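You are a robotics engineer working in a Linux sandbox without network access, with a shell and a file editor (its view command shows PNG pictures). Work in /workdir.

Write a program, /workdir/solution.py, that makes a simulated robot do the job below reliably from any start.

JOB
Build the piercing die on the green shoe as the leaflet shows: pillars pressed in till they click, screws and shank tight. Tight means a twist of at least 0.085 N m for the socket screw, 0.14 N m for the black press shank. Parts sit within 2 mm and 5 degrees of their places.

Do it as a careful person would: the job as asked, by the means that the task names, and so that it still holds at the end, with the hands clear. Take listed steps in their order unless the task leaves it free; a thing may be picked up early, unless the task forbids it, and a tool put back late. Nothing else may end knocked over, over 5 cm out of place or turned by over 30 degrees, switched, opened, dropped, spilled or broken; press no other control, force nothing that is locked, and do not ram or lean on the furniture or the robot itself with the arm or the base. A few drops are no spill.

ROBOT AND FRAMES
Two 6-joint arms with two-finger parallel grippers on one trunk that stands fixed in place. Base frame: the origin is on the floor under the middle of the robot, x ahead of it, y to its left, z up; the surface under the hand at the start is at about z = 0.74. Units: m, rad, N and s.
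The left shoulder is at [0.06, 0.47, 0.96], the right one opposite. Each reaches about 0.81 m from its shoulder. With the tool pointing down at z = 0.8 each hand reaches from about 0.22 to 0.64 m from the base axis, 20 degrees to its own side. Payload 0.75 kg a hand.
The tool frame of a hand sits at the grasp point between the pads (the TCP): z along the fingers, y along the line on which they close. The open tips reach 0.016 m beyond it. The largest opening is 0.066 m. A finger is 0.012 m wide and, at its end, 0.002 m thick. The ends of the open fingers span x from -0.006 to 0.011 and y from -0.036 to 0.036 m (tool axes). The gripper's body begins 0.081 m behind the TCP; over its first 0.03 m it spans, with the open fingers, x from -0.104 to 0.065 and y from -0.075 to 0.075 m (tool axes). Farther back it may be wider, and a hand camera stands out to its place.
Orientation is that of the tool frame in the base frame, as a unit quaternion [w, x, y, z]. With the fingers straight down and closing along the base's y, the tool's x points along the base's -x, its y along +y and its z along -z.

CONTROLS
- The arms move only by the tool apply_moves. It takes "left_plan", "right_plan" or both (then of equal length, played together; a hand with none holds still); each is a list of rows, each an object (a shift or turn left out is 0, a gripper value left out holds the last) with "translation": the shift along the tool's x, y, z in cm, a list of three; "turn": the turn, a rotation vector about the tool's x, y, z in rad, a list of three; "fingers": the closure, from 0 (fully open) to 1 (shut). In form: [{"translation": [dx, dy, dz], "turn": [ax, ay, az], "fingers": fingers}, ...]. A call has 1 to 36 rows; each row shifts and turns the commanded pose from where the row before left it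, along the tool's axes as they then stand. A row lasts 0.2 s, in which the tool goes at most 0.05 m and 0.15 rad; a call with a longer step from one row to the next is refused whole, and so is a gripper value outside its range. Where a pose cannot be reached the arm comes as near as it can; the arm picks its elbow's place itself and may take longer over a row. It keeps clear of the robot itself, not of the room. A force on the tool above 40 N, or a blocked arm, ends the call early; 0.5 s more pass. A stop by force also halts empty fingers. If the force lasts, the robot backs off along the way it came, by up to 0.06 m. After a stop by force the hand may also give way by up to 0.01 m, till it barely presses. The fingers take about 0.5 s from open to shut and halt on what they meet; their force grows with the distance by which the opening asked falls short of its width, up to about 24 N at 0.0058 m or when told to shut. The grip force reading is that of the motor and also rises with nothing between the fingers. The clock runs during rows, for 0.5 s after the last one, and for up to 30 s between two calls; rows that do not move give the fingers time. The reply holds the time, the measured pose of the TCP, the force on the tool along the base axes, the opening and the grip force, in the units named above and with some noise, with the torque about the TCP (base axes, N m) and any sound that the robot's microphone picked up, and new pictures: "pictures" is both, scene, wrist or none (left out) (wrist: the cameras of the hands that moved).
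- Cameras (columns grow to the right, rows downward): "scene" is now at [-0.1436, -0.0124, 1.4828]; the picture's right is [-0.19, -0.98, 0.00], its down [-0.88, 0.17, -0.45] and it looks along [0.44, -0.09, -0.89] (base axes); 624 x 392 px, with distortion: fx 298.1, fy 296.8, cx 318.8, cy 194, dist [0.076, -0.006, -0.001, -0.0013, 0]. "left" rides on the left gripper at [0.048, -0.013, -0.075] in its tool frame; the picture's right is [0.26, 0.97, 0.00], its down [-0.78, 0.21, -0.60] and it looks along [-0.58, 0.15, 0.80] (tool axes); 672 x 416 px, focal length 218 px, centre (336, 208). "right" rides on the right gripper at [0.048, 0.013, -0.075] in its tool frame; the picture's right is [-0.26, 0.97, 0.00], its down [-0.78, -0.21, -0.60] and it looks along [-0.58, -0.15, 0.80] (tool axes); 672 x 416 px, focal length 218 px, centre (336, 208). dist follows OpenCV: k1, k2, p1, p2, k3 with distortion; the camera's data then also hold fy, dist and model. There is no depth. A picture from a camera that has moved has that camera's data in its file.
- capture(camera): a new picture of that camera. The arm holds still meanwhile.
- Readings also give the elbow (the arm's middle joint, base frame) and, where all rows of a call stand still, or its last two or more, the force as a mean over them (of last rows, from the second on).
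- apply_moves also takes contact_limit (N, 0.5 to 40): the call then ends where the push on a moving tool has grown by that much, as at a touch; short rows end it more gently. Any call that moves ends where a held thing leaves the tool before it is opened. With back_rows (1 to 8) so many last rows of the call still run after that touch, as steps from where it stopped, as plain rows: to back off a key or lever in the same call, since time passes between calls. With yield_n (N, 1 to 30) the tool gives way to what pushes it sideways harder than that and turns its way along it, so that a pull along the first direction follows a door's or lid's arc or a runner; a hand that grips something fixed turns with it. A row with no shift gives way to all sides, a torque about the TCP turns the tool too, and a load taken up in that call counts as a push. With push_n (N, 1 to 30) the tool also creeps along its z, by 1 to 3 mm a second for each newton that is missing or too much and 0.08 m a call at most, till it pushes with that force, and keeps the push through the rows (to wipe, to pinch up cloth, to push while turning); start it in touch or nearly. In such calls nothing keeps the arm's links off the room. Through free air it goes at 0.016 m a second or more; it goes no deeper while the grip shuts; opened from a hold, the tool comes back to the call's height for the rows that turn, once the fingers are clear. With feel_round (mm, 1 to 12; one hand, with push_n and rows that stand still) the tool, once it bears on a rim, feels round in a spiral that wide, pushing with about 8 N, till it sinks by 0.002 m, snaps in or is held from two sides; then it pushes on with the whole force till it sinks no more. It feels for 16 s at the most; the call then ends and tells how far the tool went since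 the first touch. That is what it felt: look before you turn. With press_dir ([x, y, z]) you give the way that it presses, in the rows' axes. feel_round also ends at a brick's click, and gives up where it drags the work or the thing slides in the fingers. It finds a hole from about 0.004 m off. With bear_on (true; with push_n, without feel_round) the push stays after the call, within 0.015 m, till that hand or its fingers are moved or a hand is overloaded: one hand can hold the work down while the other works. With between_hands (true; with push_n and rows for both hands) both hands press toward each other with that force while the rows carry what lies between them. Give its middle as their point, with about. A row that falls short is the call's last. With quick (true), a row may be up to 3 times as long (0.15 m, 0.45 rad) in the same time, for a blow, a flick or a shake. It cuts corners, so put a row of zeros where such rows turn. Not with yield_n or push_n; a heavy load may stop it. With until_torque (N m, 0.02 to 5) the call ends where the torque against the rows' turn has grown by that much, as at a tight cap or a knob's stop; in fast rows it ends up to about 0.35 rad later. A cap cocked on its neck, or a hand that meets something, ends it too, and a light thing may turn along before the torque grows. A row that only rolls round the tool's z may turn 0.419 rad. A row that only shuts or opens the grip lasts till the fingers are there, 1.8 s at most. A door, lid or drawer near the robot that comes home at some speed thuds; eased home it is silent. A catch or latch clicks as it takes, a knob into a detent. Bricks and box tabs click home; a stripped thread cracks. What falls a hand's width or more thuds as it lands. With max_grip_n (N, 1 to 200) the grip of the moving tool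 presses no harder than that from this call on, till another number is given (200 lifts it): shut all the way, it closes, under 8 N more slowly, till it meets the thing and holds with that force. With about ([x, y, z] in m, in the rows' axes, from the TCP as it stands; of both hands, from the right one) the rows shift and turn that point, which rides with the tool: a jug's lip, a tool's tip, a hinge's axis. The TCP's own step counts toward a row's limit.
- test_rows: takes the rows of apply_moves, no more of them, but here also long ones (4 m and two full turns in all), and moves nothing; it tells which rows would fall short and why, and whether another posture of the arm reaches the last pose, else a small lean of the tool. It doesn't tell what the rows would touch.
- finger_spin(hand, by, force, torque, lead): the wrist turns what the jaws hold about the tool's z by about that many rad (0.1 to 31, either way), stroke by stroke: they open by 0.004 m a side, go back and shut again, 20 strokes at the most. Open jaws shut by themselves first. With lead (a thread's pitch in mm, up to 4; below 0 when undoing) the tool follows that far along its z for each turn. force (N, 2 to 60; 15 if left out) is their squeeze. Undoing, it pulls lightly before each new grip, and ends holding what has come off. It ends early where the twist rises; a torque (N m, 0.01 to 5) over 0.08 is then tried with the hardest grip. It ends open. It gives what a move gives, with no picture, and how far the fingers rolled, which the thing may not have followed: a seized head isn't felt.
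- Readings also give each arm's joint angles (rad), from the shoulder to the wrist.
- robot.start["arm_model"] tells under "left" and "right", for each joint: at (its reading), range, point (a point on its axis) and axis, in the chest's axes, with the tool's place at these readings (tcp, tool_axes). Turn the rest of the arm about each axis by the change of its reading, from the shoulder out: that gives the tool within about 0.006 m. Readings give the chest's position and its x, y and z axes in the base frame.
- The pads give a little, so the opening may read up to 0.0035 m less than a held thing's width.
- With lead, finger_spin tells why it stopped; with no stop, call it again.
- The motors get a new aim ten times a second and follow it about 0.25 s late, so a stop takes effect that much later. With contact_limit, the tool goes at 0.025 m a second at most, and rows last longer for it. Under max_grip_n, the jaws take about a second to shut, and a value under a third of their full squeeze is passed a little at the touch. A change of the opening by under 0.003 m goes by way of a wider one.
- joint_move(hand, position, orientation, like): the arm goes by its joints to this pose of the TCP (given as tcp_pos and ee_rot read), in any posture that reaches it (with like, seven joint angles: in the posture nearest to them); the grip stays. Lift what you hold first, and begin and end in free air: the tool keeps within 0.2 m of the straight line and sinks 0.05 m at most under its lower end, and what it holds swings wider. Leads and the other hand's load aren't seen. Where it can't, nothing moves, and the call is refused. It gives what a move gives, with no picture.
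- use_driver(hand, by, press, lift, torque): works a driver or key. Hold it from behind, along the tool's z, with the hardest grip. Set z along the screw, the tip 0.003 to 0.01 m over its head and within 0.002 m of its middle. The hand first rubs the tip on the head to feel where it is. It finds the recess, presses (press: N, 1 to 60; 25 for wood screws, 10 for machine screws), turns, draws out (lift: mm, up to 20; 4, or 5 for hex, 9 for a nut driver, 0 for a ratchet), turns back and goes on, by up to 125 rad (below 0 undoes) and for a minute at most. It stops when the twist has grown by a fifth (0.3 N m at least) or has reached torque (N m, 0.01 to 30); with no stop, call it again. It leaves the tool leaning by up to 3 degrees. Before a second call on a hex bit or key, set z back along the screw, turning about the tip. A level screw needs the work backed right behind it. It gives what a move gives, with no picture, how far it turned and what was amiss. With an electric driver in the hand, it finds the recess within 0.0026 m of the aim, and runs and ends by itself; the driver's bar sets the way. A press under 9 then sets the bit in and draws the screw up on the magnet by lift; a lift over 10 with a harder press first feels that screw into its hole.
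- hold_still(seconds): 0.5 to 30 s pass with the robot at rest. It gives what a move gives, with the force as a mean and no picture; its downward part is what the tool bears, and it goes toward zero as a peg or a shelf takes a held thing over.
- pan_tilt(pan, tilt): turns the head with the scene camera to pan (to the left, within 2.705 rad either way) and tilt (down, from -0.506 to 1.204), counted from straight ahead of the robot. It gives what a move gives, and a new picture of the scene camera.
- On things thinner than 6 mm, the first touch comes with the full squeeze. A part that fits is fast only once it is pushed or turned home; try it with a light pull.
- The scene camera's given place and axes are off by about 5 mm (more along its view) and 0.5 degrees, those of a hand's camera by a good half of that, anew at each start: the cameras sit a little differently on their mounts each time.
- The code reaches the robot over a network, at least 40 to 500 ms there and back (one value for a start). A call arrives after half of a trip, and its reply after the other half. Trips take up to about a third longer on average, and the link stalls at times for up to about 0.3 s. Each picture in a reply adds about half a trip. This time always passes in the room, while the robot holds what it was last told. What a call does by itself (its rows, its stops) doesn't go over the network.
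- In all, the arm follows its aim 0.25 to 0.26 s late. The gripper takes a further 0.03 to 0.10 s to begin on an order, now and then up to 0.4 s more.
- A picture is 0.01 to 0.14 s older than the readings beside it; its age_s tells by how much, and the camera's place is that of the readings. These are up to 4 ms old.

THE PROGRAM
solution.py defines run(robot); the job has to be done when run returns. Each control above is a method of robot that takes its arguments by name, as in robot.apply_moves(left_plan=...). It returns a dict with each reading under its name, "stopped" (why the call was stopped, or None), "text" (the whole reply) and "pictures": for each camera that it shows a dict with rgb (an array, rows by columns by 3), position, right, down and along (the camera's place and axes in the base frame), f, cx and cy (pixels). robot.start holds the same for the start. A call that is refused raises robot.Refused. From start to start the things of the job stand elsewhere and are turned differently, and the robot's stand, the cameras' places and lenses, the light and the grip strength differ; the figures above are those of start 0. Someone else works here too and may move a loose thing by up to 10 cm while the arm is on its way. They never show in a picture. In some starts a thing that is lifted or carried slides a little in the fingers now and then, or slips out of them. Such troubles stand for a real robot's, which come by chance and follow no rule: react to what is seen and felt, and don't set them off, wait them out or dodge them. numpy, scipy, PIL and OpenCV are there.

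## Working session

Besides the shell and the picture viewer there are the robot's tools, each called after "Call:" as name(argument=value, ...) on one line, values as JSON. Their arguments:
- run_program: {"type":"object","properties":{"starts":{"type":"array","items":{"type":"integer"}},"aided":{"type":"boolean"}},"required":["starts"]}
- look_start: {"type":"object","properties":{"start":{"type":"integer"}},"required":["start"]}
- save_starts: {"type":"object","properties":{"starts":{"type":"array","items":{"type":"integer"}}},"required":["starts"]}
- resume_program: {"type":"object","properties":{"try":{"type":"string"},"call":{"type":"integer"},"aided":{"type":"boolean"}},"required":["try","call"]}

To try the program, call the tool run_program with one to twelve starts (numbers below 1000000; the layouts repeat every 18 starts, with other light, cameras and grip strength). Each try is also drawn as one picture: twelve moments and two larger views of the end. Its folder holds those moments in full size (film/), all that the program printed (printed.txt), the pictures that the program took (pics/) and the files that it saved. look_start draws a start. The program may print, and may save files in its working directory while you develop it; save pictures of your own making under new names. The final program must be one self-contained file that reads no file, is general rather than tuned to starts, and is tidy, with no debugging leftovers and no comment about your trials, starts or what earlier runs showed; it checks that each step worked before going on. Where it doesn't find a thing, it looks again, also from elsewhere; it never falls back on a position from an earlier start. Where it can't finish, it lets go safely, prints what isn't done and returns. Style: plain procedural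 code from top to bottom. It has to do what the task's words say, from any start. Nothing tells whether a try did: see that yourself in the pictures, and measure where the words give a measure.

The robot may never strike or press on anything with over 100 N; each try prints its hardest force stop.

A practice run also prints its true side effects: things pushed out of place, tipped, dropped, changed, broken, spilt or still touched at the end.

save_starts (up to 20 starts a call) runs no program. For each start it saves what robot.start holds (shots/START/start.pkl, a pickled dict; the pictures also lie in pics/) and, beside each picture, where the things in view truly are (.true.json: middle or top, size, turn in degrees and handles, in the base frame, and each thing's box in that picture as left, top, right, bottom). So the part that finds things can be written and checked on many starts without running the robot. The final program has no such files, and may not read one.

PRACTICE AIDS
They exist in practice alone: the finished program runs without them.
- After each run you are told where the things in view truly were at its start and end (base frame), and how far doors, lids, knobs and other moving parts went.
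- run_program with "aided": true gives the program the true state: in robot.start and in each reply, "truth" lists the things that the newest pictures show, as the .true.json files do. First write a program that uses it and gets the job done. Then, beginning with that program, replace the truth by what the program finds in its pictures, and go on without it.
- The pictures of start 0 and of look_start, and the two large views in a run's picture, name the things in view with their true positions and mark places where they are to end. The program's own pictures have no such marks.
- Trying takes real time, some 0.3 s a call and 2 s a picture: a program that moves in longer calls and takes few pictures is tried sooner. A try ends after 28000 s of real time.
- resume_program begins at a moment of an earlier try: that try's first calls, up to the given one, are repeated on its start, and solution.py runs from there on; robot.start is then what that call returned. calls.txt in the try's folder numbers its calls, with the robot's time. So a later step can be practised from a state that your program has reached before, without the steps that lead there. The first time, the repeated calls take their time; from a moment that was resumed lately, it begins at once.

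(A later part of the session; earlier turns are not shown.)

```bash
cd /workdir; ls; cat xlib.py; cat solution.py
```

```text
__pycache__
an1.py
cal.pkl
crop.py
kin0.py
lay.py
mont.py
pics
runs
shots
solution.py
start0
t1.py
t2.py
t3.py
t4.py
t5.py
v
vis0.py
vis1.py
xlib.py
import numpy as np, os, sys, time, pickle
from scipy.spatial.transform import Rotation as Rot
np.set_printoptions(precision=4,suppress=True,linewidth=150)
def rx(a): c,s=np.cos(a),np.sin(a); return np.array([[1,0,0],[0,c,-s],[0,s,c]])
def ry(a): c,s=np.cos(a),np.sin(a); return np.array([[c,0,s],[0,1,0],[-s,0,c]])
def rz(a): c,s=np.cos(a),np.sin(a); return np.array([[c,-s,0],[s,c,0],[0,0,1]])
rad=np.radians; deg=np.degrees
DOWN=np.diag([-1.,1,-1])
SH={'left':np.array([0.06,0.47,0.96]),'right':np.array([0.06,-0.47,0.96])}
SG={'left':-1,'right':1}
def fk(h,q):
    s=SG[h]; R=rz(s*q[0])@ry(q[1]); p=SH[h]+R@[0.05955,0,0.3]
    R=R@ry(q[3]); p=p+R@[0,0,0.3]; R=R@rz(s*q[4])@ry(q[5])@rz(s*q[6])
    return p+R@[0,0,0.1997],R
def reach(h,p,R): return np.linalg.norm(p-0.1997*R[:,2]-SH[h])
def pose(r,h):
    q=r[h+'_ee_rot']; return np.array(r[h+'_tcp_pos']), Rot.from_quat([q[1],q[2],q[3],q[0]]).as_matrix()
def tool(yaw,pitch,roll=0):
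    "fingers lean forward by pitch toward yaw; roll about tool z"
    return rz(rad(yaw))@ry(-rad(pitch))@DOWN@rz(rad(roll))
S={}
LOG=[]
def init(robot):
    for h in('left','right'): S[h]=pose(robot.start,h)
def rows_to(p0,R0,p,R,f=None,step=0.03,astep=0.12):
    rv=Rot.from_matrix(R0.T@R).as_rotvec()
    n=int(max(1,np.ceil(np.linalg.norm(p-p0)/step),np.ceil(np.linalg.norm(rv)/astep)))
    rows=[]
    for i in range(n):
        Ri=R0@Rot.from_rotvec(rv*i/n).as_matrix()
        row=dict(translation=list(100*Ri.T@(p-p0)/n),turn=list(rv/n))
        if f is not None: row['fingers']=f
        rows.append(row)
    return rows
def rep(r,h,tag=''):
    p,R=S[h]
    pm,Rm=pose(r,h)
    print(tag,h,'t',r['time_s'],'p',pm,'err',np.round((pm-p)*1000,1),np.round(np.degrees(Rot.from_matrix(Rm@R.T).as_rotvec()),2),'F',r[h+'_ft_force'],'op',r[h+'_opening'],r[h+'_gripper_force'],r['stopped'] or '')
    LOG.append((h,S[h],r)); pickle.dump(LOG,open('log.pkl','wb'))
def go(robot,h,p,R,f=None,pic='none',step=0.03,wait=0,**kw):
    p=np.array(p,float)
    if reach(h,p,R)>0.6: print('OUT OF REACH',h,p,reach(h,p,R)); return None
    rows=rows_to(*S[h],p,R,f,step)+[{}]*wait
    while len(rows)>36:
        robot.apply_moves(**{h+'_plan':rows[:36]},**kw); rows=rows[36:]
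    r=robot.apply_moves(**{h+'_plan':rows},pictures=pic,**kw)
    S[h]=(p,R); rep(r,h)
    return r
def ik(h,p,R,ref=None):
    s=SG[h]; w=p-0.1997*R[:,2]-SH[h]
    a=np.arctan2(w[1],w[0]); r=np.hypot(w[0],w[1]); d=np.linalg.norm(w)
    L1=np.hypot(0.05955,0.3); L2=0.3; o=np.arctan2(0.05955,0.3)
    e=np.arccos(np.clip((d*d-L1*L1-L2*L2)/(2*L1*L2),-1,1))
    q2=np.arctan2(r,w[2])-np.arctan2(L2*np.sin(e),L1+L2*np.cos(e))-o; q4=e+o
    M=(rz(a)@ry(q2+q4)).T@R
    q6=np.arccos(np.clip(M[2,2],-1,1)); q5=np.arctan2(M[1,2],M[0,2]); q7=np.arctan2(M[2,1],-M[2,0])
    return np.array([s*a,q2,0,q4,s*q5,q6,s*q7])
EP=np.array([3,15,0,9,4,4,4])*1e-3      # command minus reading while a joint moves up
EM=np.array([-3,-30,0,-9,-4,-4,-4])*1e-3
def unwrap(q,ref): return ref+(q-ref+np.pi)%(2*np.pi)-np.pi
def settle(robot,h,p,R,r,tol=0.0006,n=6,pic='none',f=None):
    p=np.array(p,float); qd=ik(h,p,R)
    for it in range(n):
        pm,Rm=pose(r,h); qm=unwrap(ik(h,pm,Rm),qd); qc=unwrap(ik(h,*S[h]),qd)
        if np.linalg.norm(pm-p)<tol and np.linalg.norm(Rot.from_matrix(Rm@R.T).as_rotvec())<0.01: break
        d=qd-qm; e=qc-qm
        new=np.where(d>0,qd+np.maximum(EP*0.8,np.minimum(e,EP*2)),qd+np.minimum(EM*0.8,np.maximum(e,EM*2)))
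        new=np.where(abs(d)<0.001,qd+(EP+EM)/2,new)
        pc,Rc=fk(h,new)
        r=robot.apply_moves(**{h+'_plan':rows_to(*S[h],pc,Rc,f,0.015)}); S[h]=(pc,Rc)
        pm,Rm=pose(r,h)
    print('settled',it,np.round((pm-p)*1000,1),np.round(deg(Rot.from_matrix(Rm@R.T).as_rotvec()),2))
    return r
def put(robot,h,p,R,f=None,pic=True,**kw):
    r=go(robot,h,p,R,f)
    if r is None: return
    r=settle(robot,h,p,R,r,**kw)
    if pic:
        r=robot.capture(camera=h); rep(r,h,'pic') if h+'_tcp_pos' in r else print(r.keys())
    return r
def shot(robot,h,r=None):
    r=robot.apply_moves(**{h+'_plan':[{}]},pictures='wrist'); rep(r,h,'pic'); return r
OFF={'left':rad([0.26,0.21,0,0.1,-1.29,0.23,0.01]),'right':rad([-1.26,-0.07,0,-0.39,1.95,2.08,-3.16])}
def rd(h,p,R): return fk(h,ik(h,np.array(p,float),R)-OFF[h])
def tgo(robot,h,p,R,**k): return go(robot,h,*rd(h,p,R),**k)
def tput(robot,h,p,R,**k): return put(robot,h,*rd(h,p,R),pic=False,**k)
def grip(robot,h,f,pic='none',**k):
    r=robot.apply_moves(**{h+'_plan':[{'fingers':f},{},{}]},pictures=pic,**k); rep(r,h,'grip'); return r
def quiet(): sys.stdout=open('out.txt','w',buffering=1)
import sys; sys.path.insert(0,'/workdir')
from xlib import *
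def run(robot):
    init(robot); quiet()
    for h,s in(('left',1),('right',-1)):
        go(robot,h,[0.45,0.45*s,1.1],tool(0,80))
        for f in(0,.25,.5,.75,.9,1): grip(robot,h,f,pic='wrist')
        grip(robot,h,0)
    go(robot,'right',[0.36,-0.03,1.0],tool(80,75))
    h='left'
    for p,R in(([0.54,0.337,0.864],tool(-18,0)),([0.504,0.226,0.808],tool(-18,0))):
        tgo(robot,h,np.add(p,[0,0,0.11]),R,f=0.5)
        tput(robot,h,np.add(p,[0,0,0.03]),R); tput(robot,h,p,R); shot(robot,h)
        grip(robot,h,1,pic='wrist')
        tgo(robot,h,np.add(p,[0,0,0.1]),R,step=0.01,pic='wrist')
        tgo(robot,h,[0.40,0.10,1.04 if p[2]>.85 else 1.0],R,pic='wrist',wait=2)
        shot(robot,'right')
        tgo(robot,h,[0.40,0.10,1.04 if p[2]>.85 else 1.0],tool(-100,0),pic='wrist',wait=2)
        shot(robot,'right')
        tgo(robot,h,np.add(p,[0,0,0.1]),R); tput(robot,h,np.add(p,[0,0,0.04]),R); tgo(robot,h,np.add(p,[0,0,-0.005]),R,step=0.005); grip(robot,h,0.5)
        tgo(robot,h,np.add(p,[0,0,0.13]),R)
    go(robot,'right',[0.3,-0.35,1.0],DOWN)
    R=tool(-50,15)
    tgo(robot,h,[0.428,0.057,0.93],R,f=0.6); tput(robot,h,[0.428,0.057,0.785],R); grip(robot,h,1,pic='wrist')
    tgo(robot,h,[0.35,0.057,0.785],R,step=0.005,pic='both'); grip(robot,h,0.6); tgo(robot,h,[0.35,0.057,0.93],R)
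    go(robot,h,[0.3,0.35,1.0],DOWN)
    h='right'; R=tool(45,15)
    r=robot.capture(camera='scene'); t=[t for t in r['truth'] if 'shoe' in t['name']][0]; print(t)
    p=np.array(t['centre'])+rz(rad(t['yaw']))@[0.057,0.021,0.023]
    tgo(robot,h,p+[0,0,0.1],R,f=0.6); tput(robot,h,p,R); grip(robot,h,1,pic='wrist')
    tgo(robot,h,[0.395,-0.057,0.785],R,step=0.005,pic='both'); grip(robot,h,0.6); tgo(robot,h,[0.395,-0.057,0.93],R)
    go(robot,h,[0.3,-0.35,1.0],DOWN,pic='both')
```

```bash
cd /workdir; ls runs; ls runs/009_start0 runs/009_start0/pics runs/009_start0/film; cat runs/009_start0/out.txt | head -100; cat runs/009_start0/printed.txt | tail -20; cat vis0.py vis1.py
```

```text
002_start1
003_start0
004_start0
005_start0
006_start0
007_start0
008_start0
008_start12
008_start13
009_start0
runs/009_start0:
calls.txt
film
film.png
log.pkl
out.txt
pics
printed.txt
solution.py

runs/009_start0/film:
00_0s.png
01_14s.png
02_34s.png
03_46s.png
04_59s.png
05_72s.png
06_91s.png
07_102s.png
08_115s.png
09_130s.png
10_152s.png
11_160s.png

runs/009_start0/pics:
000_left.json
000_left.png
000_right.json
000_right.png
000_scene.json
000_scene.png
002_left.json
002_left.png
003_left.json
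003_left.png
005_left.json
005_left.png
006_left.json
006_left.png
007_left.json
007_left.png
008_left.json
008_left.png
013_right.json
013_right.png
014_right.json
014_right.png
015_right.json
015_right.png
016_right.json
016_right.png
018_right.json
018_right.png
019_right.json
019_right.png
040_left.json
040_left.png
041_left.json
041_left.png
043_left.json
043_left.png
044_left.json
044_left.png
046_right.json
046_right.png
047_left.json
047_left.png
048_right.json
048_right.png
081_left.json
081_left.png
082_left.json
082_left.png
084_left.json
084_left.png
085_left.json
085_left.png
087_right.json
087_right.png
088_left.json
088_left.png
089_right.json
089_right.png
115_left.json
115_left.png
116_left.json
116_left.png
116_scene.json
116_scene.png
120_scene.json
120_scene.png
 left t 3.5 p [0.4473 0.4502 1.1042] err [-2.7  0.2  4.2] [-1.14 -0.18 -0.06] F [1.5, 0.7, 5.7] op 0.0661 0.1 
grip left t 4.9 p [0.4472 0.4507 1.1044] err [-2.8  0.7  4.4] [-0.88 -0.43  0.16] F [-0.4, 0.3, 5.1] op 0.0661 0.1 
grip left t 6.6 p [0.4471 0.4503 1.1042] err [-2.9  0.3  4.2] [-0.42 -0.51 -0.21] F [0.4, -0.7, 5.3] op 0.0499 0.1 
grip left t 8.3 p [0.4472 0.4511 1.104 ] err [-2.8  1.1  4. ] [-0.44 -0.76 -0.37] F [0.1, 0.5, 4.2] op 0.0331 0.2 
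grip left t 10.1 p [0.447  0.4522 1.1038] err [-3.   2.2  3.8] [-0.72 -0.76  0.14] F [-1.0, 2.3, 5.4] op 0.016 0.1 
grip left t 11.9 p [0.4467 0.4522 1.1017] err [-3.3  2.2  1.7] [-0.79 -0.02  0.23] F [-3.9, 1.0, -3.1] op 0.0062 0.1 
grip left t 13.6 p [0.4472 0.4523 1.1031] err [-2.8  2.3  3.1] [-0.47 -0.51  0.2 ] F [-1.4, 0.7, 4.1] op 0.0001 18.6 
grip left t 16.4 p [0.4472 0.4521 1.1028] err [-2.8  2.1  2.8] [-0.63 -0.43  0.22] F [0.6, 0.8, 3.2] op 0.0655 0.0 
 right t 20.2 p [ 0.4506 -0.4499  1.0982] err [ 0.6  0.1 -1.8] [1.63 0.3  0.02] F [6.3, 1.4, 3.9] op 0.066 0.0 
grip right t 21.7 p [ 0.4505 -0.4501  1.098 ] err [ 0.5 -0.1 -2. ] [1.07 0.23 0.15] F [6.8, 1.6, 3.9] op 0.066 0.1 
grip right t 23.4 p [ 0.4504 -0.4504  1.098 ] err [ 0.4 -0.4 -2. ] [1.26 0.14 0.46] F [5.0, 1.9, 3.8] op 0.0495 0.0 
grip right t 25.1 p [ 0.4502 -0.4523  1.0973] err [ 0.2 -2.3 -2.7] [ 1.22  0.23 -0.03] F [4.3, -0.9, 3.1] op 0.033 0.0 
grip right t 26.9 p [ 0.4501 -0.4526  1.097 ] err [ 0.1 -2.6 -3. ] [ 1.04  0.3  -0.17] F [3.2, -0.7, -0.1] op 0.016 0.0 
grip right t 28.7 p [ 0.45   -0.4525  1.0968] err [ 0.  -2.5 -3.2] [ 1.2   0.3  -0.19] F [3.0, 1.5, 1.1] op 0.0059 0.1 
grip right t 30.2 p [ 0.45   -0.4526  1.0967] err [ 0.  -2.6 -3.3] [ 1.12  0.39 -0.26] F [3.3, -1.2, -0.4] op 0.0002 18.5 
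grip right t 32.2 p [ 0.4499 -0.4528  1.0965] err [-0.1 -2.8 -3.5] [ 1.12  0.46 -0.26] F [3.7, 0.1, 0.5] op 0.0656 0.1 
 right t 33.6 p [ 0.4339 -0.376   1.0844] err [  73.9 -346.    84.4] [  3.34  -3.1  -66.52] F [5.3, 1.6, 4.6] op 0.0656 0.1 
 left t 35.0 p [0.4561 0.4411 1.0865] err [-84.4 106.5 110.1] [-10.4  -70.89  14.15] F [-8.0, 1.0, -2.3] op 0.0327 0.1 
 left t 36.4 p [0.5311 0.4372 1.0614] err [ -9.9 102.6 165. ] [-10.66 -70.28  14.38] F [-9.3, 0.0, -0.4] op 0.0327 0.0 
settled 5 [  1.6 100.1 165.2] [-10.43 -69.62  13.68]
 left t 43.4 p [0.5592 0.4372 1.053 ] err [ 18.1 102.5 186.6] [-10.73 -70.17  14.03] F [-10.0, -0.5, 0.0] op 0.0327 0.2 
settled 5 [ 29.4  99.4 186.2] [-10.27 -69.63  13.22]
pic left t 50.5 p [0.5706 0.4341 1.0527] err [ 29.7 104.  196.3] [-10.45 -70.77  13.99] F [-7.1, -0.4, -0.3] op 0.0327 0.1 
grip left t 52.3 p [0.5708 0.4338 1.0528] err [ 29.9 103.7 196.4] [-10.6  -70.91  13.98] F [-5.8, 0.0, 1.7] op 0.0 18.7 
 left t 55.8 p [0.4726 0.44   1.0816] err [-68.  105.4 115.2] [-10.27 -70.25  14.52] F [10.3, -1.7, 0.9] op 0.0 19.4 
 left t 59.2 p [0.3742 0.1732 1.0437] err [-24.7  75.2   1.3] [ -9.93 -71.15  14.23] F [-2.0, 9.9, -1.2] op 0.0 19.4 
pic right t 60.4 p [ 0.4323 -0.3747  1.0825] err [  72.3 -344.7   82.5] [  2.99  -3.05 -66.41] F [1.1, 0.5, 0.8] op 0.0656 0.0 
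 left t 64.2 p [0.3739 0.1727 1.0437] err [-25.   74.7   1.3] [-10.07 -70.97  14.17] F [0.2, 0.6, 0.5] op 0.0 18.8 
pic right t 65.4 p [ 0.4323 -0.3747  1.0825] err [  72.3 -344.7   82.5] [  2.99  -3.05 -66.41] F [1.3, 0.5, 0.6] op 0.0656 0.0 
 left t 68.8 p [0.4671 0.4371 1.0776] err [-73.5 102.5 111.2] [-10.33 -69.82  14.42] F [-3.3, -1.8, -3.4] op 0.0 19.0 
 left t 70.2 p [0.5224 0.4375 1.0639] err [-18.5 102.9 157.5] [-10.63 -70.02  13.94] F [-9.3, 0.0, -0.6] op 0.0 18.8 
settled 5 [ -7.3 100.3 158.6] [-10.41 -69.46  13.61]
 left t 78.7 p [0.5648 0.4374 1.0511] err [ 23.6 102.7 189.7] [-10.58 -70.03  14.15] F [-10.5, -0.6, 0.5] op 0.0 19.1 
grip left t 81.1 p [0.5648 0.4379 1.0504] err [ 23.6 103.2 189. ] [-10.68 -69.86  14.4 ] F [-1.1, 0.1, -2.1] op 0.033 0.1 
 left t 83.0 p [0.4441 0.4393 1.0916] err [-96.3 104.7  95.2] [ -9.89 -70.53  13.39] F [9.0, 0.4, 1.8] op 0.033 0.0 
 left t 84.8 p [0.5072 0.3239 1.0662] err [  3.  100.4 145.8] [-10.14 -70.41  14.19] F [-8.1, 5.7, -1.8] op 0.033 0.1 
 left t 86.3 p [0.5831 0.3235 1.0409] err [ 78.4 100.  200.5] [ -9.95 -70.57  13.91] F [-9.8, 3.5, 1.2] op 0.033 0.0 
settled 5 [ 89.6  94.3 196.5] [ -9.89 -69.41  13.61]
 left t 93.5 p [0.6121 0.3218 1.0307] err [107.2  98.2 220.3] [-10.13 -70.22  14.2 ] F [-11.0, 2.6, 1.6] op 0.033 0.1 
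settled 5 [118.2  93.  216.3] [-10.14 -69.53  13.62]
pic left t 100.4 p [0.6233 0.3166 1.0268] err [120.6  96.9 226.9] [-10.55 -70.7   14.29] F [-8.5, 3.0, 0.5] op 0.033 0.0 
grip left t 102.2 p [0.6239 0.3162 1.0272] err [121.2  96.5 227.3] [-10.67 -70.67  14.05] F [-6.4, 0.6, 2.5] op 0.0 18.9 
 left t 105.5 p [0.5229 0.3207 1.0548] err [ 18.6  97.2 144.4] [ -9.6  -69.48  14.09] F [11.8, -4.0, -1.6] op 0.0 18.7 
 left t 108.3 p [0.4117 0.1739 1.029 ] err [12.7 76.1 26.6] [-10.   -70.9   14.33] F [-3.5, 10.1, -0.7] op 0.0 18.6 
pic right t 109.5 p [ 0.4321 -0.3746  1.083 ] err [  72.1 -344.6   83. ] [  3.17  -3.12 -66.33] F [0.5, 0.6, -0.2] op 0.0656 0.0 
 left t 113.3 p [0.4115 0.1733 1.0293] err [12.5 75.5 26.9] [ -9.56 -70.68  13.85] F [-2.7, 6.2, -1.0] op 0.0 18.9 
pic right t 114.5 p [ 0.4321 -0.3746  1.083 ] err [  72.1 -344.6   83. ] [  3.17  -3.12 -66.33] F [0.8, 0.3, -0.6] op 0.0656 0.0 
 left t 117.9 p [0.521  0.3212 1.0501] err [ 16.7  97.7 139.7] [ -9.   -69.56  13.6 ] F [-0.6, -1.0, -6.3] op 0.0 19.3 
 left t 119.3 p [0.5744 0.3219 1.0459] err [ 69.7  98.4 195.5] [-10.08 -70.56  14.06] F [-9.6, 2.4, 1.0] op 0.0 18.5 
settled 5 [ 79.9  92.5 192.3] [-10.06 -69.64  13.62]
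 left t 127.8 p [0.6172 0.3221 1.0294] err [112.2  98.5 224. ] [-10.01 -70.3   13.93] F [-10.5, 2.6, 2.2] op 0.0 18.7 
grip left t 129.8 p [0.6176 0.3219 1.0296] err [112.6  98.3 224.2] [ -9.9  -70.41  13.81] F [1.9, -0.2, 0.6] op 0.0331 0.1 
 left t 131.7 p [0.4948 0.3204 1.0661] err [ -9.3  96.9 125.7] [ -9.74 -70.04  13.92] F [10.0, -4.0, -1.4] op 0.0331 0.1 
 right t 136.2 p [ 0.1175 -0.4491  1.0553] err [-182.5  -99.1   55.3] [  3.15  -3.88 -65.94] F [3.7, 2.3, -1.6] op 0.0656 0.0 
 left t 138.4 p [0.4906 0.1405 1.0455] err [ 62.8  85.5 112.6] [-10.23 -70.27  14.26] F [-5.8, 9.1, 2.2] op 0.026 0.0 
 left t 140.4 p [0.6255 0.1391 0.9985] err [196.5  84.  210.7] [ -9.85 -70.34  13.67] F [-10.4, 6.8, 2.9] op 0.026 0.0 
settled 5 [207.8  79.5 205.1] [ -9.2  -69.46  13.81]
grip left t 148.1 p [0.6372 0.1344 0.9928] err [211.8  81.9 216.5] [ -9.92 -70.53  14.13] F [-9.5, 5.4, 2.5] op 0.0 19.0 
 left t 152.3 p [0.6068 0.1181 0.9332] err [255.9  62.9 145.7] [ -9.85 -70.77  14.22] F [2.9, -2.7, 3.7] op 0.0 18.9 
grip left t 154.6 p [0.6066 0.1181 0.9328] err [255.7  62.9 145.3] [ -9.83 -70.75  14.11] F [0.1, -0.3, -1.3] op 0.0259 0.0 
 left t 156.5 p [0.4693 0.1171 0.9596] err [119.8  62.   27. ] [ -8.84 -70.    13.36] F [7.9, -9.1, -5.6] op 0.0259 0.1 
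 left t 159.1 p [0.3833 0.3283 0.8903] err [  83.3  -21.7 -109.7] [ -3.93 -73.6    3.81] F [4.2, -7.2, -9.1] op 0.0259 0.0 
Traceback (most recent call last):
  File "solution.py", line 28, in run
    r=robot.capture(camera='scene'); t=[t for t in r['truth'] if 'shoe' in t['name']][0]; print(t)
                                       ~~~~~~~~~~~~~~~~~~~~~~~~~~~~~~~~~~~~~~~~~~~~~~^^^
IndexError: list index out of range
# offline edge fitter used to measure geometry
import numpy as np, cv2, pickle
from scipy.spatial.transform import Rotation as Rot
from xlib import *
def T_(R,p): T=np.eye(4); T[:3,:3]=R; T[:3,3]=p; return T
def inv(T): return T_(T[:3,:3].T,-T[:3,:3].T@T[:3,3])
def ex(v): return T_(Rot.from_rotvec(v[3:]).as_matrix(),v[:3])
def lg(T): return np.r_[T[:3,3],Rot.from_matrix(T[:3,:3]).as_rotvec()]
def camT(c):
    U,_,V=np.linalg.svd(np.array([c['right'],c['down'],c['along']]).T); return T_(U@V,c['position'])
def proj(c,T,P):
    Q=P@T[:3,:3].T+T[:3,3]; return Q[:,:2]/Q[:,2:]*c['f']+[c['cx']-.5,c['cy']-.5]
def green(rgb):
    r,g,b=np.moveaxis(cv2.GaussianBlur(rgb,(0,0),0.6).astype(np.float32)+4,2,0)
    return np.log(g/r)
from vis0 import *
mm=1e-3
def ring(r,z,x=0,y=0,n=16):
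    a=(np.arange(n)+.5)*2*np.pi/n; c,s=np.cos(a),np.sin(a)
    return np.c_[x+r*c,y+r*s,z+0*a],np.c_[-s,c,0*a]
def line(a,b,step):
    a,b=np.array(a,float),np.array(b,float); L=np.linalg.norm(b-a); n=max(2,int(L/step)); t=(np.arange(n)+.5)/n
    return a+t[:,None]*(b-a),np.tile((b-a)/L,(n,1))
def slab_edges(g,eye):
    lx,ly,th=g['size']; x,y=lx/2,ly/2; out=[]; C=[(-x,-y),(x,-y),(x,y),(-x,y)]
    seen=[eye[1]<-y,eye[0]>x,eye[1]>y,eye[0]<-x]
    for i in range(4):
        a,b=C[i],C[(i+1)%4]; out.append(line((*a,0),(*b,0),4*mm)+(i,))
        if seen[i]: out.append(line((*a,-th),(*b,-th),6*mm)+(4+i,))
    for k,(hx,hy,r) in enumerate(g['holes']): out.append(ring(r,0,hx,hy,12 if r<5*mm else 24)+(10+k,))
    return np.vstack([o[0] for o in out]),np.vstack([o[1] for o in out]),np.concatenate([[o[2]]*len(o[0]) for o in out])
def prep(c):
    im=np.sqrt(c['rgb'].astype(np.float32)/255+0.02)
    im=cv2.GaussianBlur(im,(0,0),0.7)
    c['gx']=cv2.Sobel(im,cv2.CV_32F,1,0)/8; c['gy']=cv2.Sobel(im,cv2.CV_32F,0,1)/8
    xx=(c['gx']**2).sum(2); yy=(c['gy']**2).sum(2); xy=(c['gx']*c['gy']).sum(2); maps=[]
    for k in range(8):
        co,si=np.cos(k*np.pi/8),np.sin(k*np.pi/8); gn=co*co*xx+si*si*yy+2*co*si*xy
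        maps.append(gn/(gn+4*(xx+yy-gn)+0.012**2)*c['free'])
    c['maps']={}
    for s in (1,3,7):
        k=cv2.getStructuringElement(cv2.MORPH_ELLIPSE,(s,s))
        c['maps'][s]=np.array([cv2.GaussianBlur(cv2.dilate(m.astype(np.float32),k),(0,0),0.3+s*0.35) for m in maps])
    return c
def jac(c,T,P):
    "image jacobian for T@ex(d)"
    Q=P@T[:3,:3].T+T[:3,3]; z=Q[:,2]
    A=np.zeros((len(P),2,3)); A[:,0,0]=A[:,1,1]=c['f']/z; A[:,:,2]=-c['f']*Q[:,:2]/z[:,None]**2
    A=A@T[:3,:3]
    return np.concatenate([A,np.cross(P[:,None,:],A)],2)
def view(c,T,P,D):
    u=proj(c,T,P); J=jac(c,T,P); t=np.einsum('nij,nj->ni',J[:,:,:3],D); t/=np.linalg.norm(t,axis=1,keepdims=True)+1e-9
    n=np.c_[t[:,1],-t[:,0]]; H,W=c['free'].shape
    ok=(u[:,0]>3)&(u[:,0]<W-4)&(u[:,1]>3)&(u[:,1]<H-4)&((P@T[2,:3]+T[2,3])>0.02)
    ok[ok]=c['free'][u[ok,1].round().astype(int),u[ok,0].round().astype(int)]>0
    return u,n,J,ok
def coarse(c,T,P,D,C,rng):
    u,n,J,ok=view(c,T,P,D)
    if ok.sum()<10: return np.zeros(6)
    u,n,J=u[ok],n[ok],J[ok]; b=np.round(np.arctan2(n[:,1],n[:,0])/np.pi*8).astype(int)%8
    H,W=c['free'].shape; Ci=np.linalg.inv(C)
    X=rng.multivariate_normal(np.zeros(6),C*1.5,1500); G=np.einsum('nij,nik->jk',J,J)/len(J)
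    for s,sg in ((7,4),(7,2.5),(3,2),(3,1.2),(1,.8),(1,.5)):
        v=np.rint(u+(X@J.reshape(-1,6).T).reshape(len(X),-1,2)).astype(int)
        sc=c['maps'][s][b,v[...,1].clip(0,H-1),v[...,0].clip(0,W-1)].mean(1)-0.004*np.einsum('ni,ij,nj->n',X,Ci,X)
        top=X[np.argsort(-sc)[:25]]
        X=np.vstack([top,np.repeat(top,24,0)+rng.multivariate_normal(np.zeros(6),np.linalg.inv(Ci+G*4/sg**2),600)])
    return top[0]
def edges(c,u,n,L):
    s=np.arange(-L,L+.01,.5); t=np.c_[-n[:,1],n[:,0]]; g=0
    for k in (-1,0,1):
        xy=(u[:,None]+k*t[:,None]+s[None,:,None]*n[:,None]).astype(np.float32)
        g=g+cv2.remap(c['gx'],xy,None,cv2.INTER_CUBIC)*n[:,None,:1]+cv2.remap(c['gy'],xy,None,cv2.INTER_CUBIC)*n[:,None,1:]
    g=np.linalg.norm(g,axis=2)/3
    pk=(g[:,1:-1]>=g[:,:-2])&(g[:,1:-1]>g[:,2:])
    w=pk*np.sqrt(g[:,1:-1])*np.exp(-.5*(s[1:-1]/(L*.6))**2); k=w.argmax(1)+1; i=np.arange(len(u))
    a,b,d=g[i,k-1],g[i,k],g[i,k+1]
    return s[k]+.25*(a-d)/np.minimum(a-2*b+d,-1e-9),np.where(w.max(1)>0,b,0)
def refine(c,T0,d,items,C):
    "items: list of (edge function, pose in reference frame)"
    Ci=np.linalg.inv(C)
    for L,sg in ((4,1.5),(3,1),(2.5,.6),(2.5,.45),(2.5,.45)):
        T=T0@ex(d); P,D,I=items(inv(T)[:3,3])
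        u,n,J,ok=view(c,T,P,D)
        if ok.sum()<10: return None
        u,n,J,P,I=u[ok],n[ok],J[ok],P[ok],I[ok]
        e,st=edges(c,u,n,L); A=np.einsum('ni,nij->nj',n,J); x=np.zeros(6)
        for it in range(4):
            res=e-A@x; w=st**2/(st**2+0.012**2)/(1+(res/sg)**2)**2
            H=A.T@(w[:,None]*A); x=np.linalg.solve(H+Ci,A.T@(w*e)-Ci@d)
        d=lg(ex(d)@ex(x))
    return dict(T=T0@ex(d),d=d,H=H,w=w,res=res,uv=u+n*e[:,None],n=n,I=I,P=P,score=w.mean())
def free_from(rgbs):
    g=np.percentile(np.array([r.max(2) for r in rgbs]),85,axis=0)
    sd=np.std(np.array([r.max(2).astype(np.float32) for r in rgbs]),axis=0)
    return g,sd
GEO=dict(
 shoe=dict(size=(208*mm,96*mm,20*mm),holes=np.array([(-83,0,8),(83,0,8),(-57,21,3),(57,-21,3)])*mm),
 die=dict(size=(132*mm,56*mm,11*mm),holes=np.array([(x,y,3.4) for x in(-57,57) for y in(-21,21)]+[(x,0,2.7) for x in(-49.5,-16.5,16.5,49.5)])*mm),
 strip=dict(size=(132*mm,56*mm,10*mm),holes=np.array([(x,y,3.4) for x in(-57,57) for y in(-21,21)]+[(x,0,3.0) for x in(-49.5,-16.5,16.5,49.5)])*mm),
 grey=dict(size=(198*mm,42*mm,10*mm),holes=np.array([(x,0,8.7) for x in(-83,83)]+[(x,0,4.5) for x in(-49.5,-16.5,16.5,49.5)])*mm),
 blue=dict(size=(198*mm,42*mm,10*mm),holes=np.array([(x,0,8.7) for x in(-83,83)]+[(0,0,6)])*mm))
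NAMES=dict(shoe='green die shoe',die='bright die plate',strip='black stripper plate',grey='grey punch plate',blue='blue pressure plate')
```

```bash
cd /workdir; python -c "
import pickle
L=pickle.load(open('runs/009_start0/log.pkl','rb'))
for i in (15,16,17,18):
    print(i,L[i][0],L[i][2]['text'][:1500]); print('---')
"; sed -n 15,26p runs/009_start0/calls.txt | cut -c1-400
```

```text
15 right time_s: 32.2
left_tcp_pos: [0.4469, 0.452, 1.1023]
left_ee_rot: [0.646, -0.004, 0.764, -0.003]
left_ft_force: [-1.1, -0.1, 0.7]
left_mean force: [-0.36, 0.55, 0.67]
left_wrist_torque: [-0.06, 0.13, -0.02]
left_opening: 0.0655
left_gripper_force: 0.0
left_joint angles: [0.096, -0.476, 0.0, 2.454, -2.756, 0.255, 2.793]
left_elbow: [-0.0259, 0.4793, 1.2539]
right_tcp_pos: [0.4499, -0.4528, 1.0965]
right_ee_rot: [0.64, 0.008, 0.769, 0.006]
right_ft_force: [3.7, 0.1, 0.5]
right_mean force: [3.42, -0.44, 0.25]
right_wrist_torque: [-0.04, -0.05, 0.04]
right_opening: 0.0656
right_gripper_force: 0.1
right_joint angles: [0.091, -0.459, 0.0, 2.452, -2.772, 0.255, 2.817]
right_elbow: [-0.0195, -0.4761, 1.2563]
right joints allow a turn about the tool's z of: [0.175, -5.934]
chest position: [-0.0001, 0.0001, 0.9599]
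chest axes: [[1.0, 0.0, 0.0], [0.0, 1.0, 0.0], [0.0, 0.0, 1.0]]
head pan, tilt: [-0.194, 1.103]
---
16 right time_s: 33.6
left_tcp_pos: [0.4469, 0.452, 1.1023]
left_ee_rot: [0.646, -0.004, 0.764, -0.003]
left_ft_force: [-0.3, 0.0, 0.7]
left_wrist_torque: [-0.08, 0.12, -0.01]
left_opening: 0.0655
left_gripper_force: 0.1
left_joint angles: [0.096, -0.476, 0.0, 2.454, -2.756, 0.255, 2.793]
left_elbow: [-0.0259, 0.4793, 1.2539]
right_tcp_pos: [0.4339, -0.376, 1.0844]
right_ee_rot: [0.634, -0.09, 0.765, 0.075]
right_ft_force: [5.3, 1.6, 4.6]
right_wrist_torque: [0.03, 0.38, -0.05]
right_opening: 0.0656
right_gripper_force: 0.1
right_joint angles: [0.26, -0.457, 0.0, 2.491, -3.047, 0.276, 3.056]
right_elbow: [-0.0139, -0.4882, 1.2555]
right hand out of reach, approached as far as the arm can: row 3 (row 3: joint 4, 6 at its end (1 is at the shoulder); short by 0.008 m and 0.035 rad)
right joints allow a turn about the tool's z of: [0.0, -6.109]
chest position: [-0.0001, 0.0001, 0.9599]
chest axes: [[1.0, 0.0, 0.0], [0.0, 1.0, 0.0], [0.0, 0.0, 1.0]]
head pan, tilt: [-0.194, 1.103]
---
17 left time_s: 35.0
left_tcp_pos: [0.4561, 0.4411, 1.0865]
left_ee_rot: [0.588, 0.016, 0.809, -0.004]
left_ft_force: [-8.0, 1.0, -2.3]
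left_wrist_torque: [0.1, -0.18, 0.19]
left_opening: 0.0327
left_gripper_force: 0.1
left_joint angles: [0.117, -0.433, 0.0, 2.375, -2.149, 0.103, 2.164]
left_elbow: [-0.0088, 0.477, 1.2582]
left hand out of reach, approached as far as the arm can: row 2 (row 2: the arm can't take that pose from this posture; short by 0.012 m and 0.087 rad)
right_tcp_pos: [0.4335, -0.3751, 1.0839]
right_ee_rot: [0.634, -0.091, 0.765, 0.074]
right_ft_force: [6.7, -0.5, 3.7]
right_wrist_torque: [-0.08, 0.19, 0.02]
right_opening: 0.0656
right_gripper_force: 0.1
right_joint angles: [0.262, -0.457, 0.0, 2.492, -3.044, 0.276, 3.049]
right_elbow: [-0.0169, -0.4921, 1.2559]
left joints allow a turn about the tool's z of: [5.236, -1.047]
chest position: [-0.0001, 0.0001, 0.9599]
chest axes: [[1.0, 0.0, 0.0], [0.0, 1.0, 0.0], [0.0, 0.0, 1.0]]
head pan, tilt: [-0.194, 1.103]
---
18 left time_s: 36.4
left_tcp_pos: [0.5311, 0.4372, 1.0614]
left_ee_rot: [0.584, 0.012, 0.812, -0.008]
left_ft_force: [-9.3, 0.0, -0.4]
left_wrist_torque: [-0.04, 0.3, -0.08]
left_opening: 0.0327
left_gripper_force: 0.0
left_joint angles: [0.096, -0.138, 0.0, 2.196, -2.775, 0.175, 2.8]
left_elbow: [0.0778, 0.4649, 1.2625]
right_tcp_pos: [0.4333, -0.3751, 1.0836]
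right_ee_rot: [0.633, -0.092, 0.765, 0.074]
right_ft_force: [4.2, 0.0, 2.5]
right_wrist_torque: [-0.08, 0.17, 0.05]
right_opening: 0.0656
right_gripper_force: 0.1
right_joint angles: [0.262, -0.457, 0.0, 2.492, -3.044, 0.278, 3.049]
right_elbow: [-0.0169, -0.4921, 1.2559]
left joints allow a turn about the tool's z of: [5.934, -0.349]
chest position: [-0.0001, 0.0001, 0.9599]
chest axes: [[1.0, 0.0, 0.0], [0.0, 1.0, 0.0], [0.0, 0.0, 1.0]]
head pan, tilt: [-0.194, 1.103]
---
15 30.2 s apply_moves
16 32.2 s apply_moves
17 33.6 s apply_moves
18 35.0 s apply_moves
19 36.4 s apply_moves
20 37.4 s apply_moves
21 38.4 s apply_moves
22 39.4 s apply_moves
23 40.4 s apply_moves
24 41.4 s apply_moves
25 42.3 s apply_moves
26 43.4 s apply_moves
```

```bash
cd /workdir
cat lay.py; python -c "
import json
t=json.load(open('shots/0/pics/000_scene.true.json'))
print(json.dumps(t)[:3500])"; ls shots/0 shots/0/pics
```

```text
import json,glob,pickle
for s in range(18):
    th={}
    for c in ('scene','left','right'):
        for t in json.load(open(f'shots/{s}/pics/000_{c}.true.json'))['things']:
            th[(t['name'],tuple(t['centre']))]=t
    d=pickle.load(open(f'shots/{s}/start.pkl','rb'))
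    print('---',s,d['left_tcp_pos'],d['right_tcp_pos'],d['head pan, tilt'], d['pictures']['scene']['position'])
    for k in sorted(th):
        t=th[k]
        if 'piercing' in t['name'] and s>0: continue
        print('   ',t['name'],t['centre'],t['size'],t['yaw'],t['tilt'],t['foot_top_z'],{a:b for a,b in t.items() if a not in ('name','centre','size','yaw','tilt','foot_top_z','box')} or '')
{"time_s": 0.0, "things": [{"name": "bright die plate", "centre": [0.31, 0.206, 0.765], "size": [0.132, 0.056, 0.011], "yaw": -78.0, "tilt": 0, "foot_top_z": [0.76, 0.771], "box": [177, 163, 231, 198]}, {"name": "black stripper plate", "centre": [0.408, 0.226, 0.765], "size": [0.132, 0.056, 0.01], "yaw": -78.0, "tilt": 0, "foot_top_z": [0.76, 0.77], "box": [169, 136, 222, 168]}, {"name": "red die spring", "centre": [0.262, 0.067, 0.763], "size": [0.026, 0.026, 0.046], "yaw": 1.0, "tilt": 0, "foot_top_z": [0.74, 0.786], "box": [251, 179, 264, 195]}, {"name": "red die spring", "centre": [0.317, -0.069, 0.763], "size": [0.026, 0.026, 0.046], "yaw": 70.0, "tilt": 0, "foot_top_z": [0.74, 0.786], "box": [299, 154, 308, 170]}, {"name": "piercing punch", "centre": [0.526, 0.295, 0.777], "size": [0.013, 0.013, 0.054], "yaw": -108.0, "tilt": 0, "foot_top_z": [0.75, 0.804], "box": [162, 112, 170, 121]}, {"name": "piercing punch", "centre": [0.515, 0.26, 0.777], "size": [0.013, 0.013, 0.054], "yaw": -108.0, "tilt": 0, "foot_top_z": [0.75, 0.804], "box": [175, 114, 182, 123]}, {"name": "piercing punch", "centre": [0.504, 0.226, 0.777], "size": [0.013, 0.013, 0.054], "yaw": -108.0, "tilt": 0, "foot_top_z": [0.75, 0.804], "box": [188, 115, 195, 124]}, {"name": "piercing punch", "centre": [0.493, 0.192, 0.777], "size": [0.013, 0.013, 0.054], "yaw": -108.0, "tilt": 0, "foot_top_z": [0.75, 0.804], "box":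 [200, 116, 207, 125]}, {"name": "grey punch plate", "centre": [0.261, -0.299, 0.765], "size": [0.198, 0.042, 0.01], "yaw": -79.0, "tilt": 0, "foot_top_z": [0.76, 0.77], "box": [352, 147, 423, 183]}, {"name": "blue pressure plate", "centre": [0.349, -0.282, 0.765], "size": [0.198, 0.042, 0.01], "yaw": -79.0, "tilt": 0, "foot_top_z": [0.76, 0.77], "box": [340, 125, 407, 158]}, {"name": "guide pillar", "centre": [0.557, 0.39, 0.819], "size": [0.024, 0.024, 0.11], "yaw": -108.0, "tilt": 0, "foot_top_z": [0.763, 0.874], "box": [111, 90, 138, 119]}, {"name": "socket screw", "centre": [0.489, -0.151, 0.757], "size": [0.01, 0.01, 0.034], "yaw": 145.0, "tilt": 0, "foot_top_z": [0.74, 0.774]}, {"name": "guide pillar", "centre": [0.54, 0.337, 0.819], "size": [0.024, 0.024, 0.11], "yaw": -108.0, "tilt": 0, "foot_top_z": [0.763, 0.874], "box": [137, 94, 157, 121]}, {"name": "socket screw", "centre": [0.517, 0.127, 0.757], "size": [0.01, 0.01, 0.034], "yaw": 128.0, "tilt": 0, "foot_top_z": [0.74, 0.774], "box": [227, 115, 232, 124]}, {"name": "black press shank", "centre": [0.553, -0.076, 0.765], "size": [0.025, 0.025, 0.05], "yaw": 129.0, "tilt": 0, "foot_top_z": [0.74, 0.789], "box": [288, 91, 297, 107]}, {"name": "green die shoe", "centre": [0.449, 0.0, 0.762], "size": [0.208, 0.096, 0.044], "yaw": -90.0, "tilt": 0, "foot_top_z": [0.74, 0.784], "box": [237, 113, 311, 153]}]}
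shots/0:
pics
start.pkl

shots/0/pics:
000_left.json
000_left.png
000_left.true.json
000_right.json
000_right.png
000_right.true.json
000_scene.json
000_scene.png
000_scene.true.json
```

```bash
cd /workdir; cat > plan18.py <<'E'
import json,numpy as np,cv2,pickle
LAY={}
for s in range(18):
    th={}
    for c in ('scene','left','right'):
        for t in json.load(open(f'shots/{s}/pics/000_{c}.true.json'))['things']:
            th[(t['name'],tuple(t['centre']))]=t
    LAY[s]=list(th.values())
if __name__=='__main__':
    tiles=[]
    k=330
    def px(p): return (int(200-p[1]*k),int(290-p[0]*k))
    for s in range(18):
        im=np.full((250,400,3),255,np.uint8)
        for sh in (.47,-.47): cv2.circle(im,px((.06,sh)),int(.585*k),(200,200,200),1)
        for t in LAY[s]:
            n=t['name']; col=(0,160,0) if 'shoe' in n else (0,0,255) if 'spring' in n else (255,0,255) if 'screw' in n else (0,0,0) if 'shank' in n else (255,0,0) if 'plate' in n else (0,140,255) if 'key' in n else (130,130,130)
            a=np.radians(t['yaw']); R=np.array([[np.cos(a),-np.sin(a)],[np.sin(a),np.cos(a)]])
            P=np.array([[-1,-1],[1,-1],[1,1],[-1,1]])*np.array(t['size'][:2])/2@R.T+t['centre'][:2]
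            if t['size'][0]<.03: cv2.circle(im,px(t['centre']),max(2,int(t['size'][0]/2*k)),col,-1)
            else: cv2.polylines(im,[np.array([px(p) for p in P])],True,col,1)
        for x in (.2,.3,.4,.5,.6,.7): cv2.putText(im,str(x),(0,px((x,0))[1]+3),0,.3,(0,0,0))
        cv2.putText(im,str(s),(370,20),0,.6,(0,0,0)); cv2.rectangle(im,(0,0),(399,249),(0,0,0))
        tiles.append(im)
    tiles+= [np.full_like(im,255)]*2
    cv2.imwrite('v/plan18.png',np.vstack([np.hstack(tiles[i*4:i*4+4]) for i in range(5)]))
E
python plan18.py
```

```text
(no output)
```

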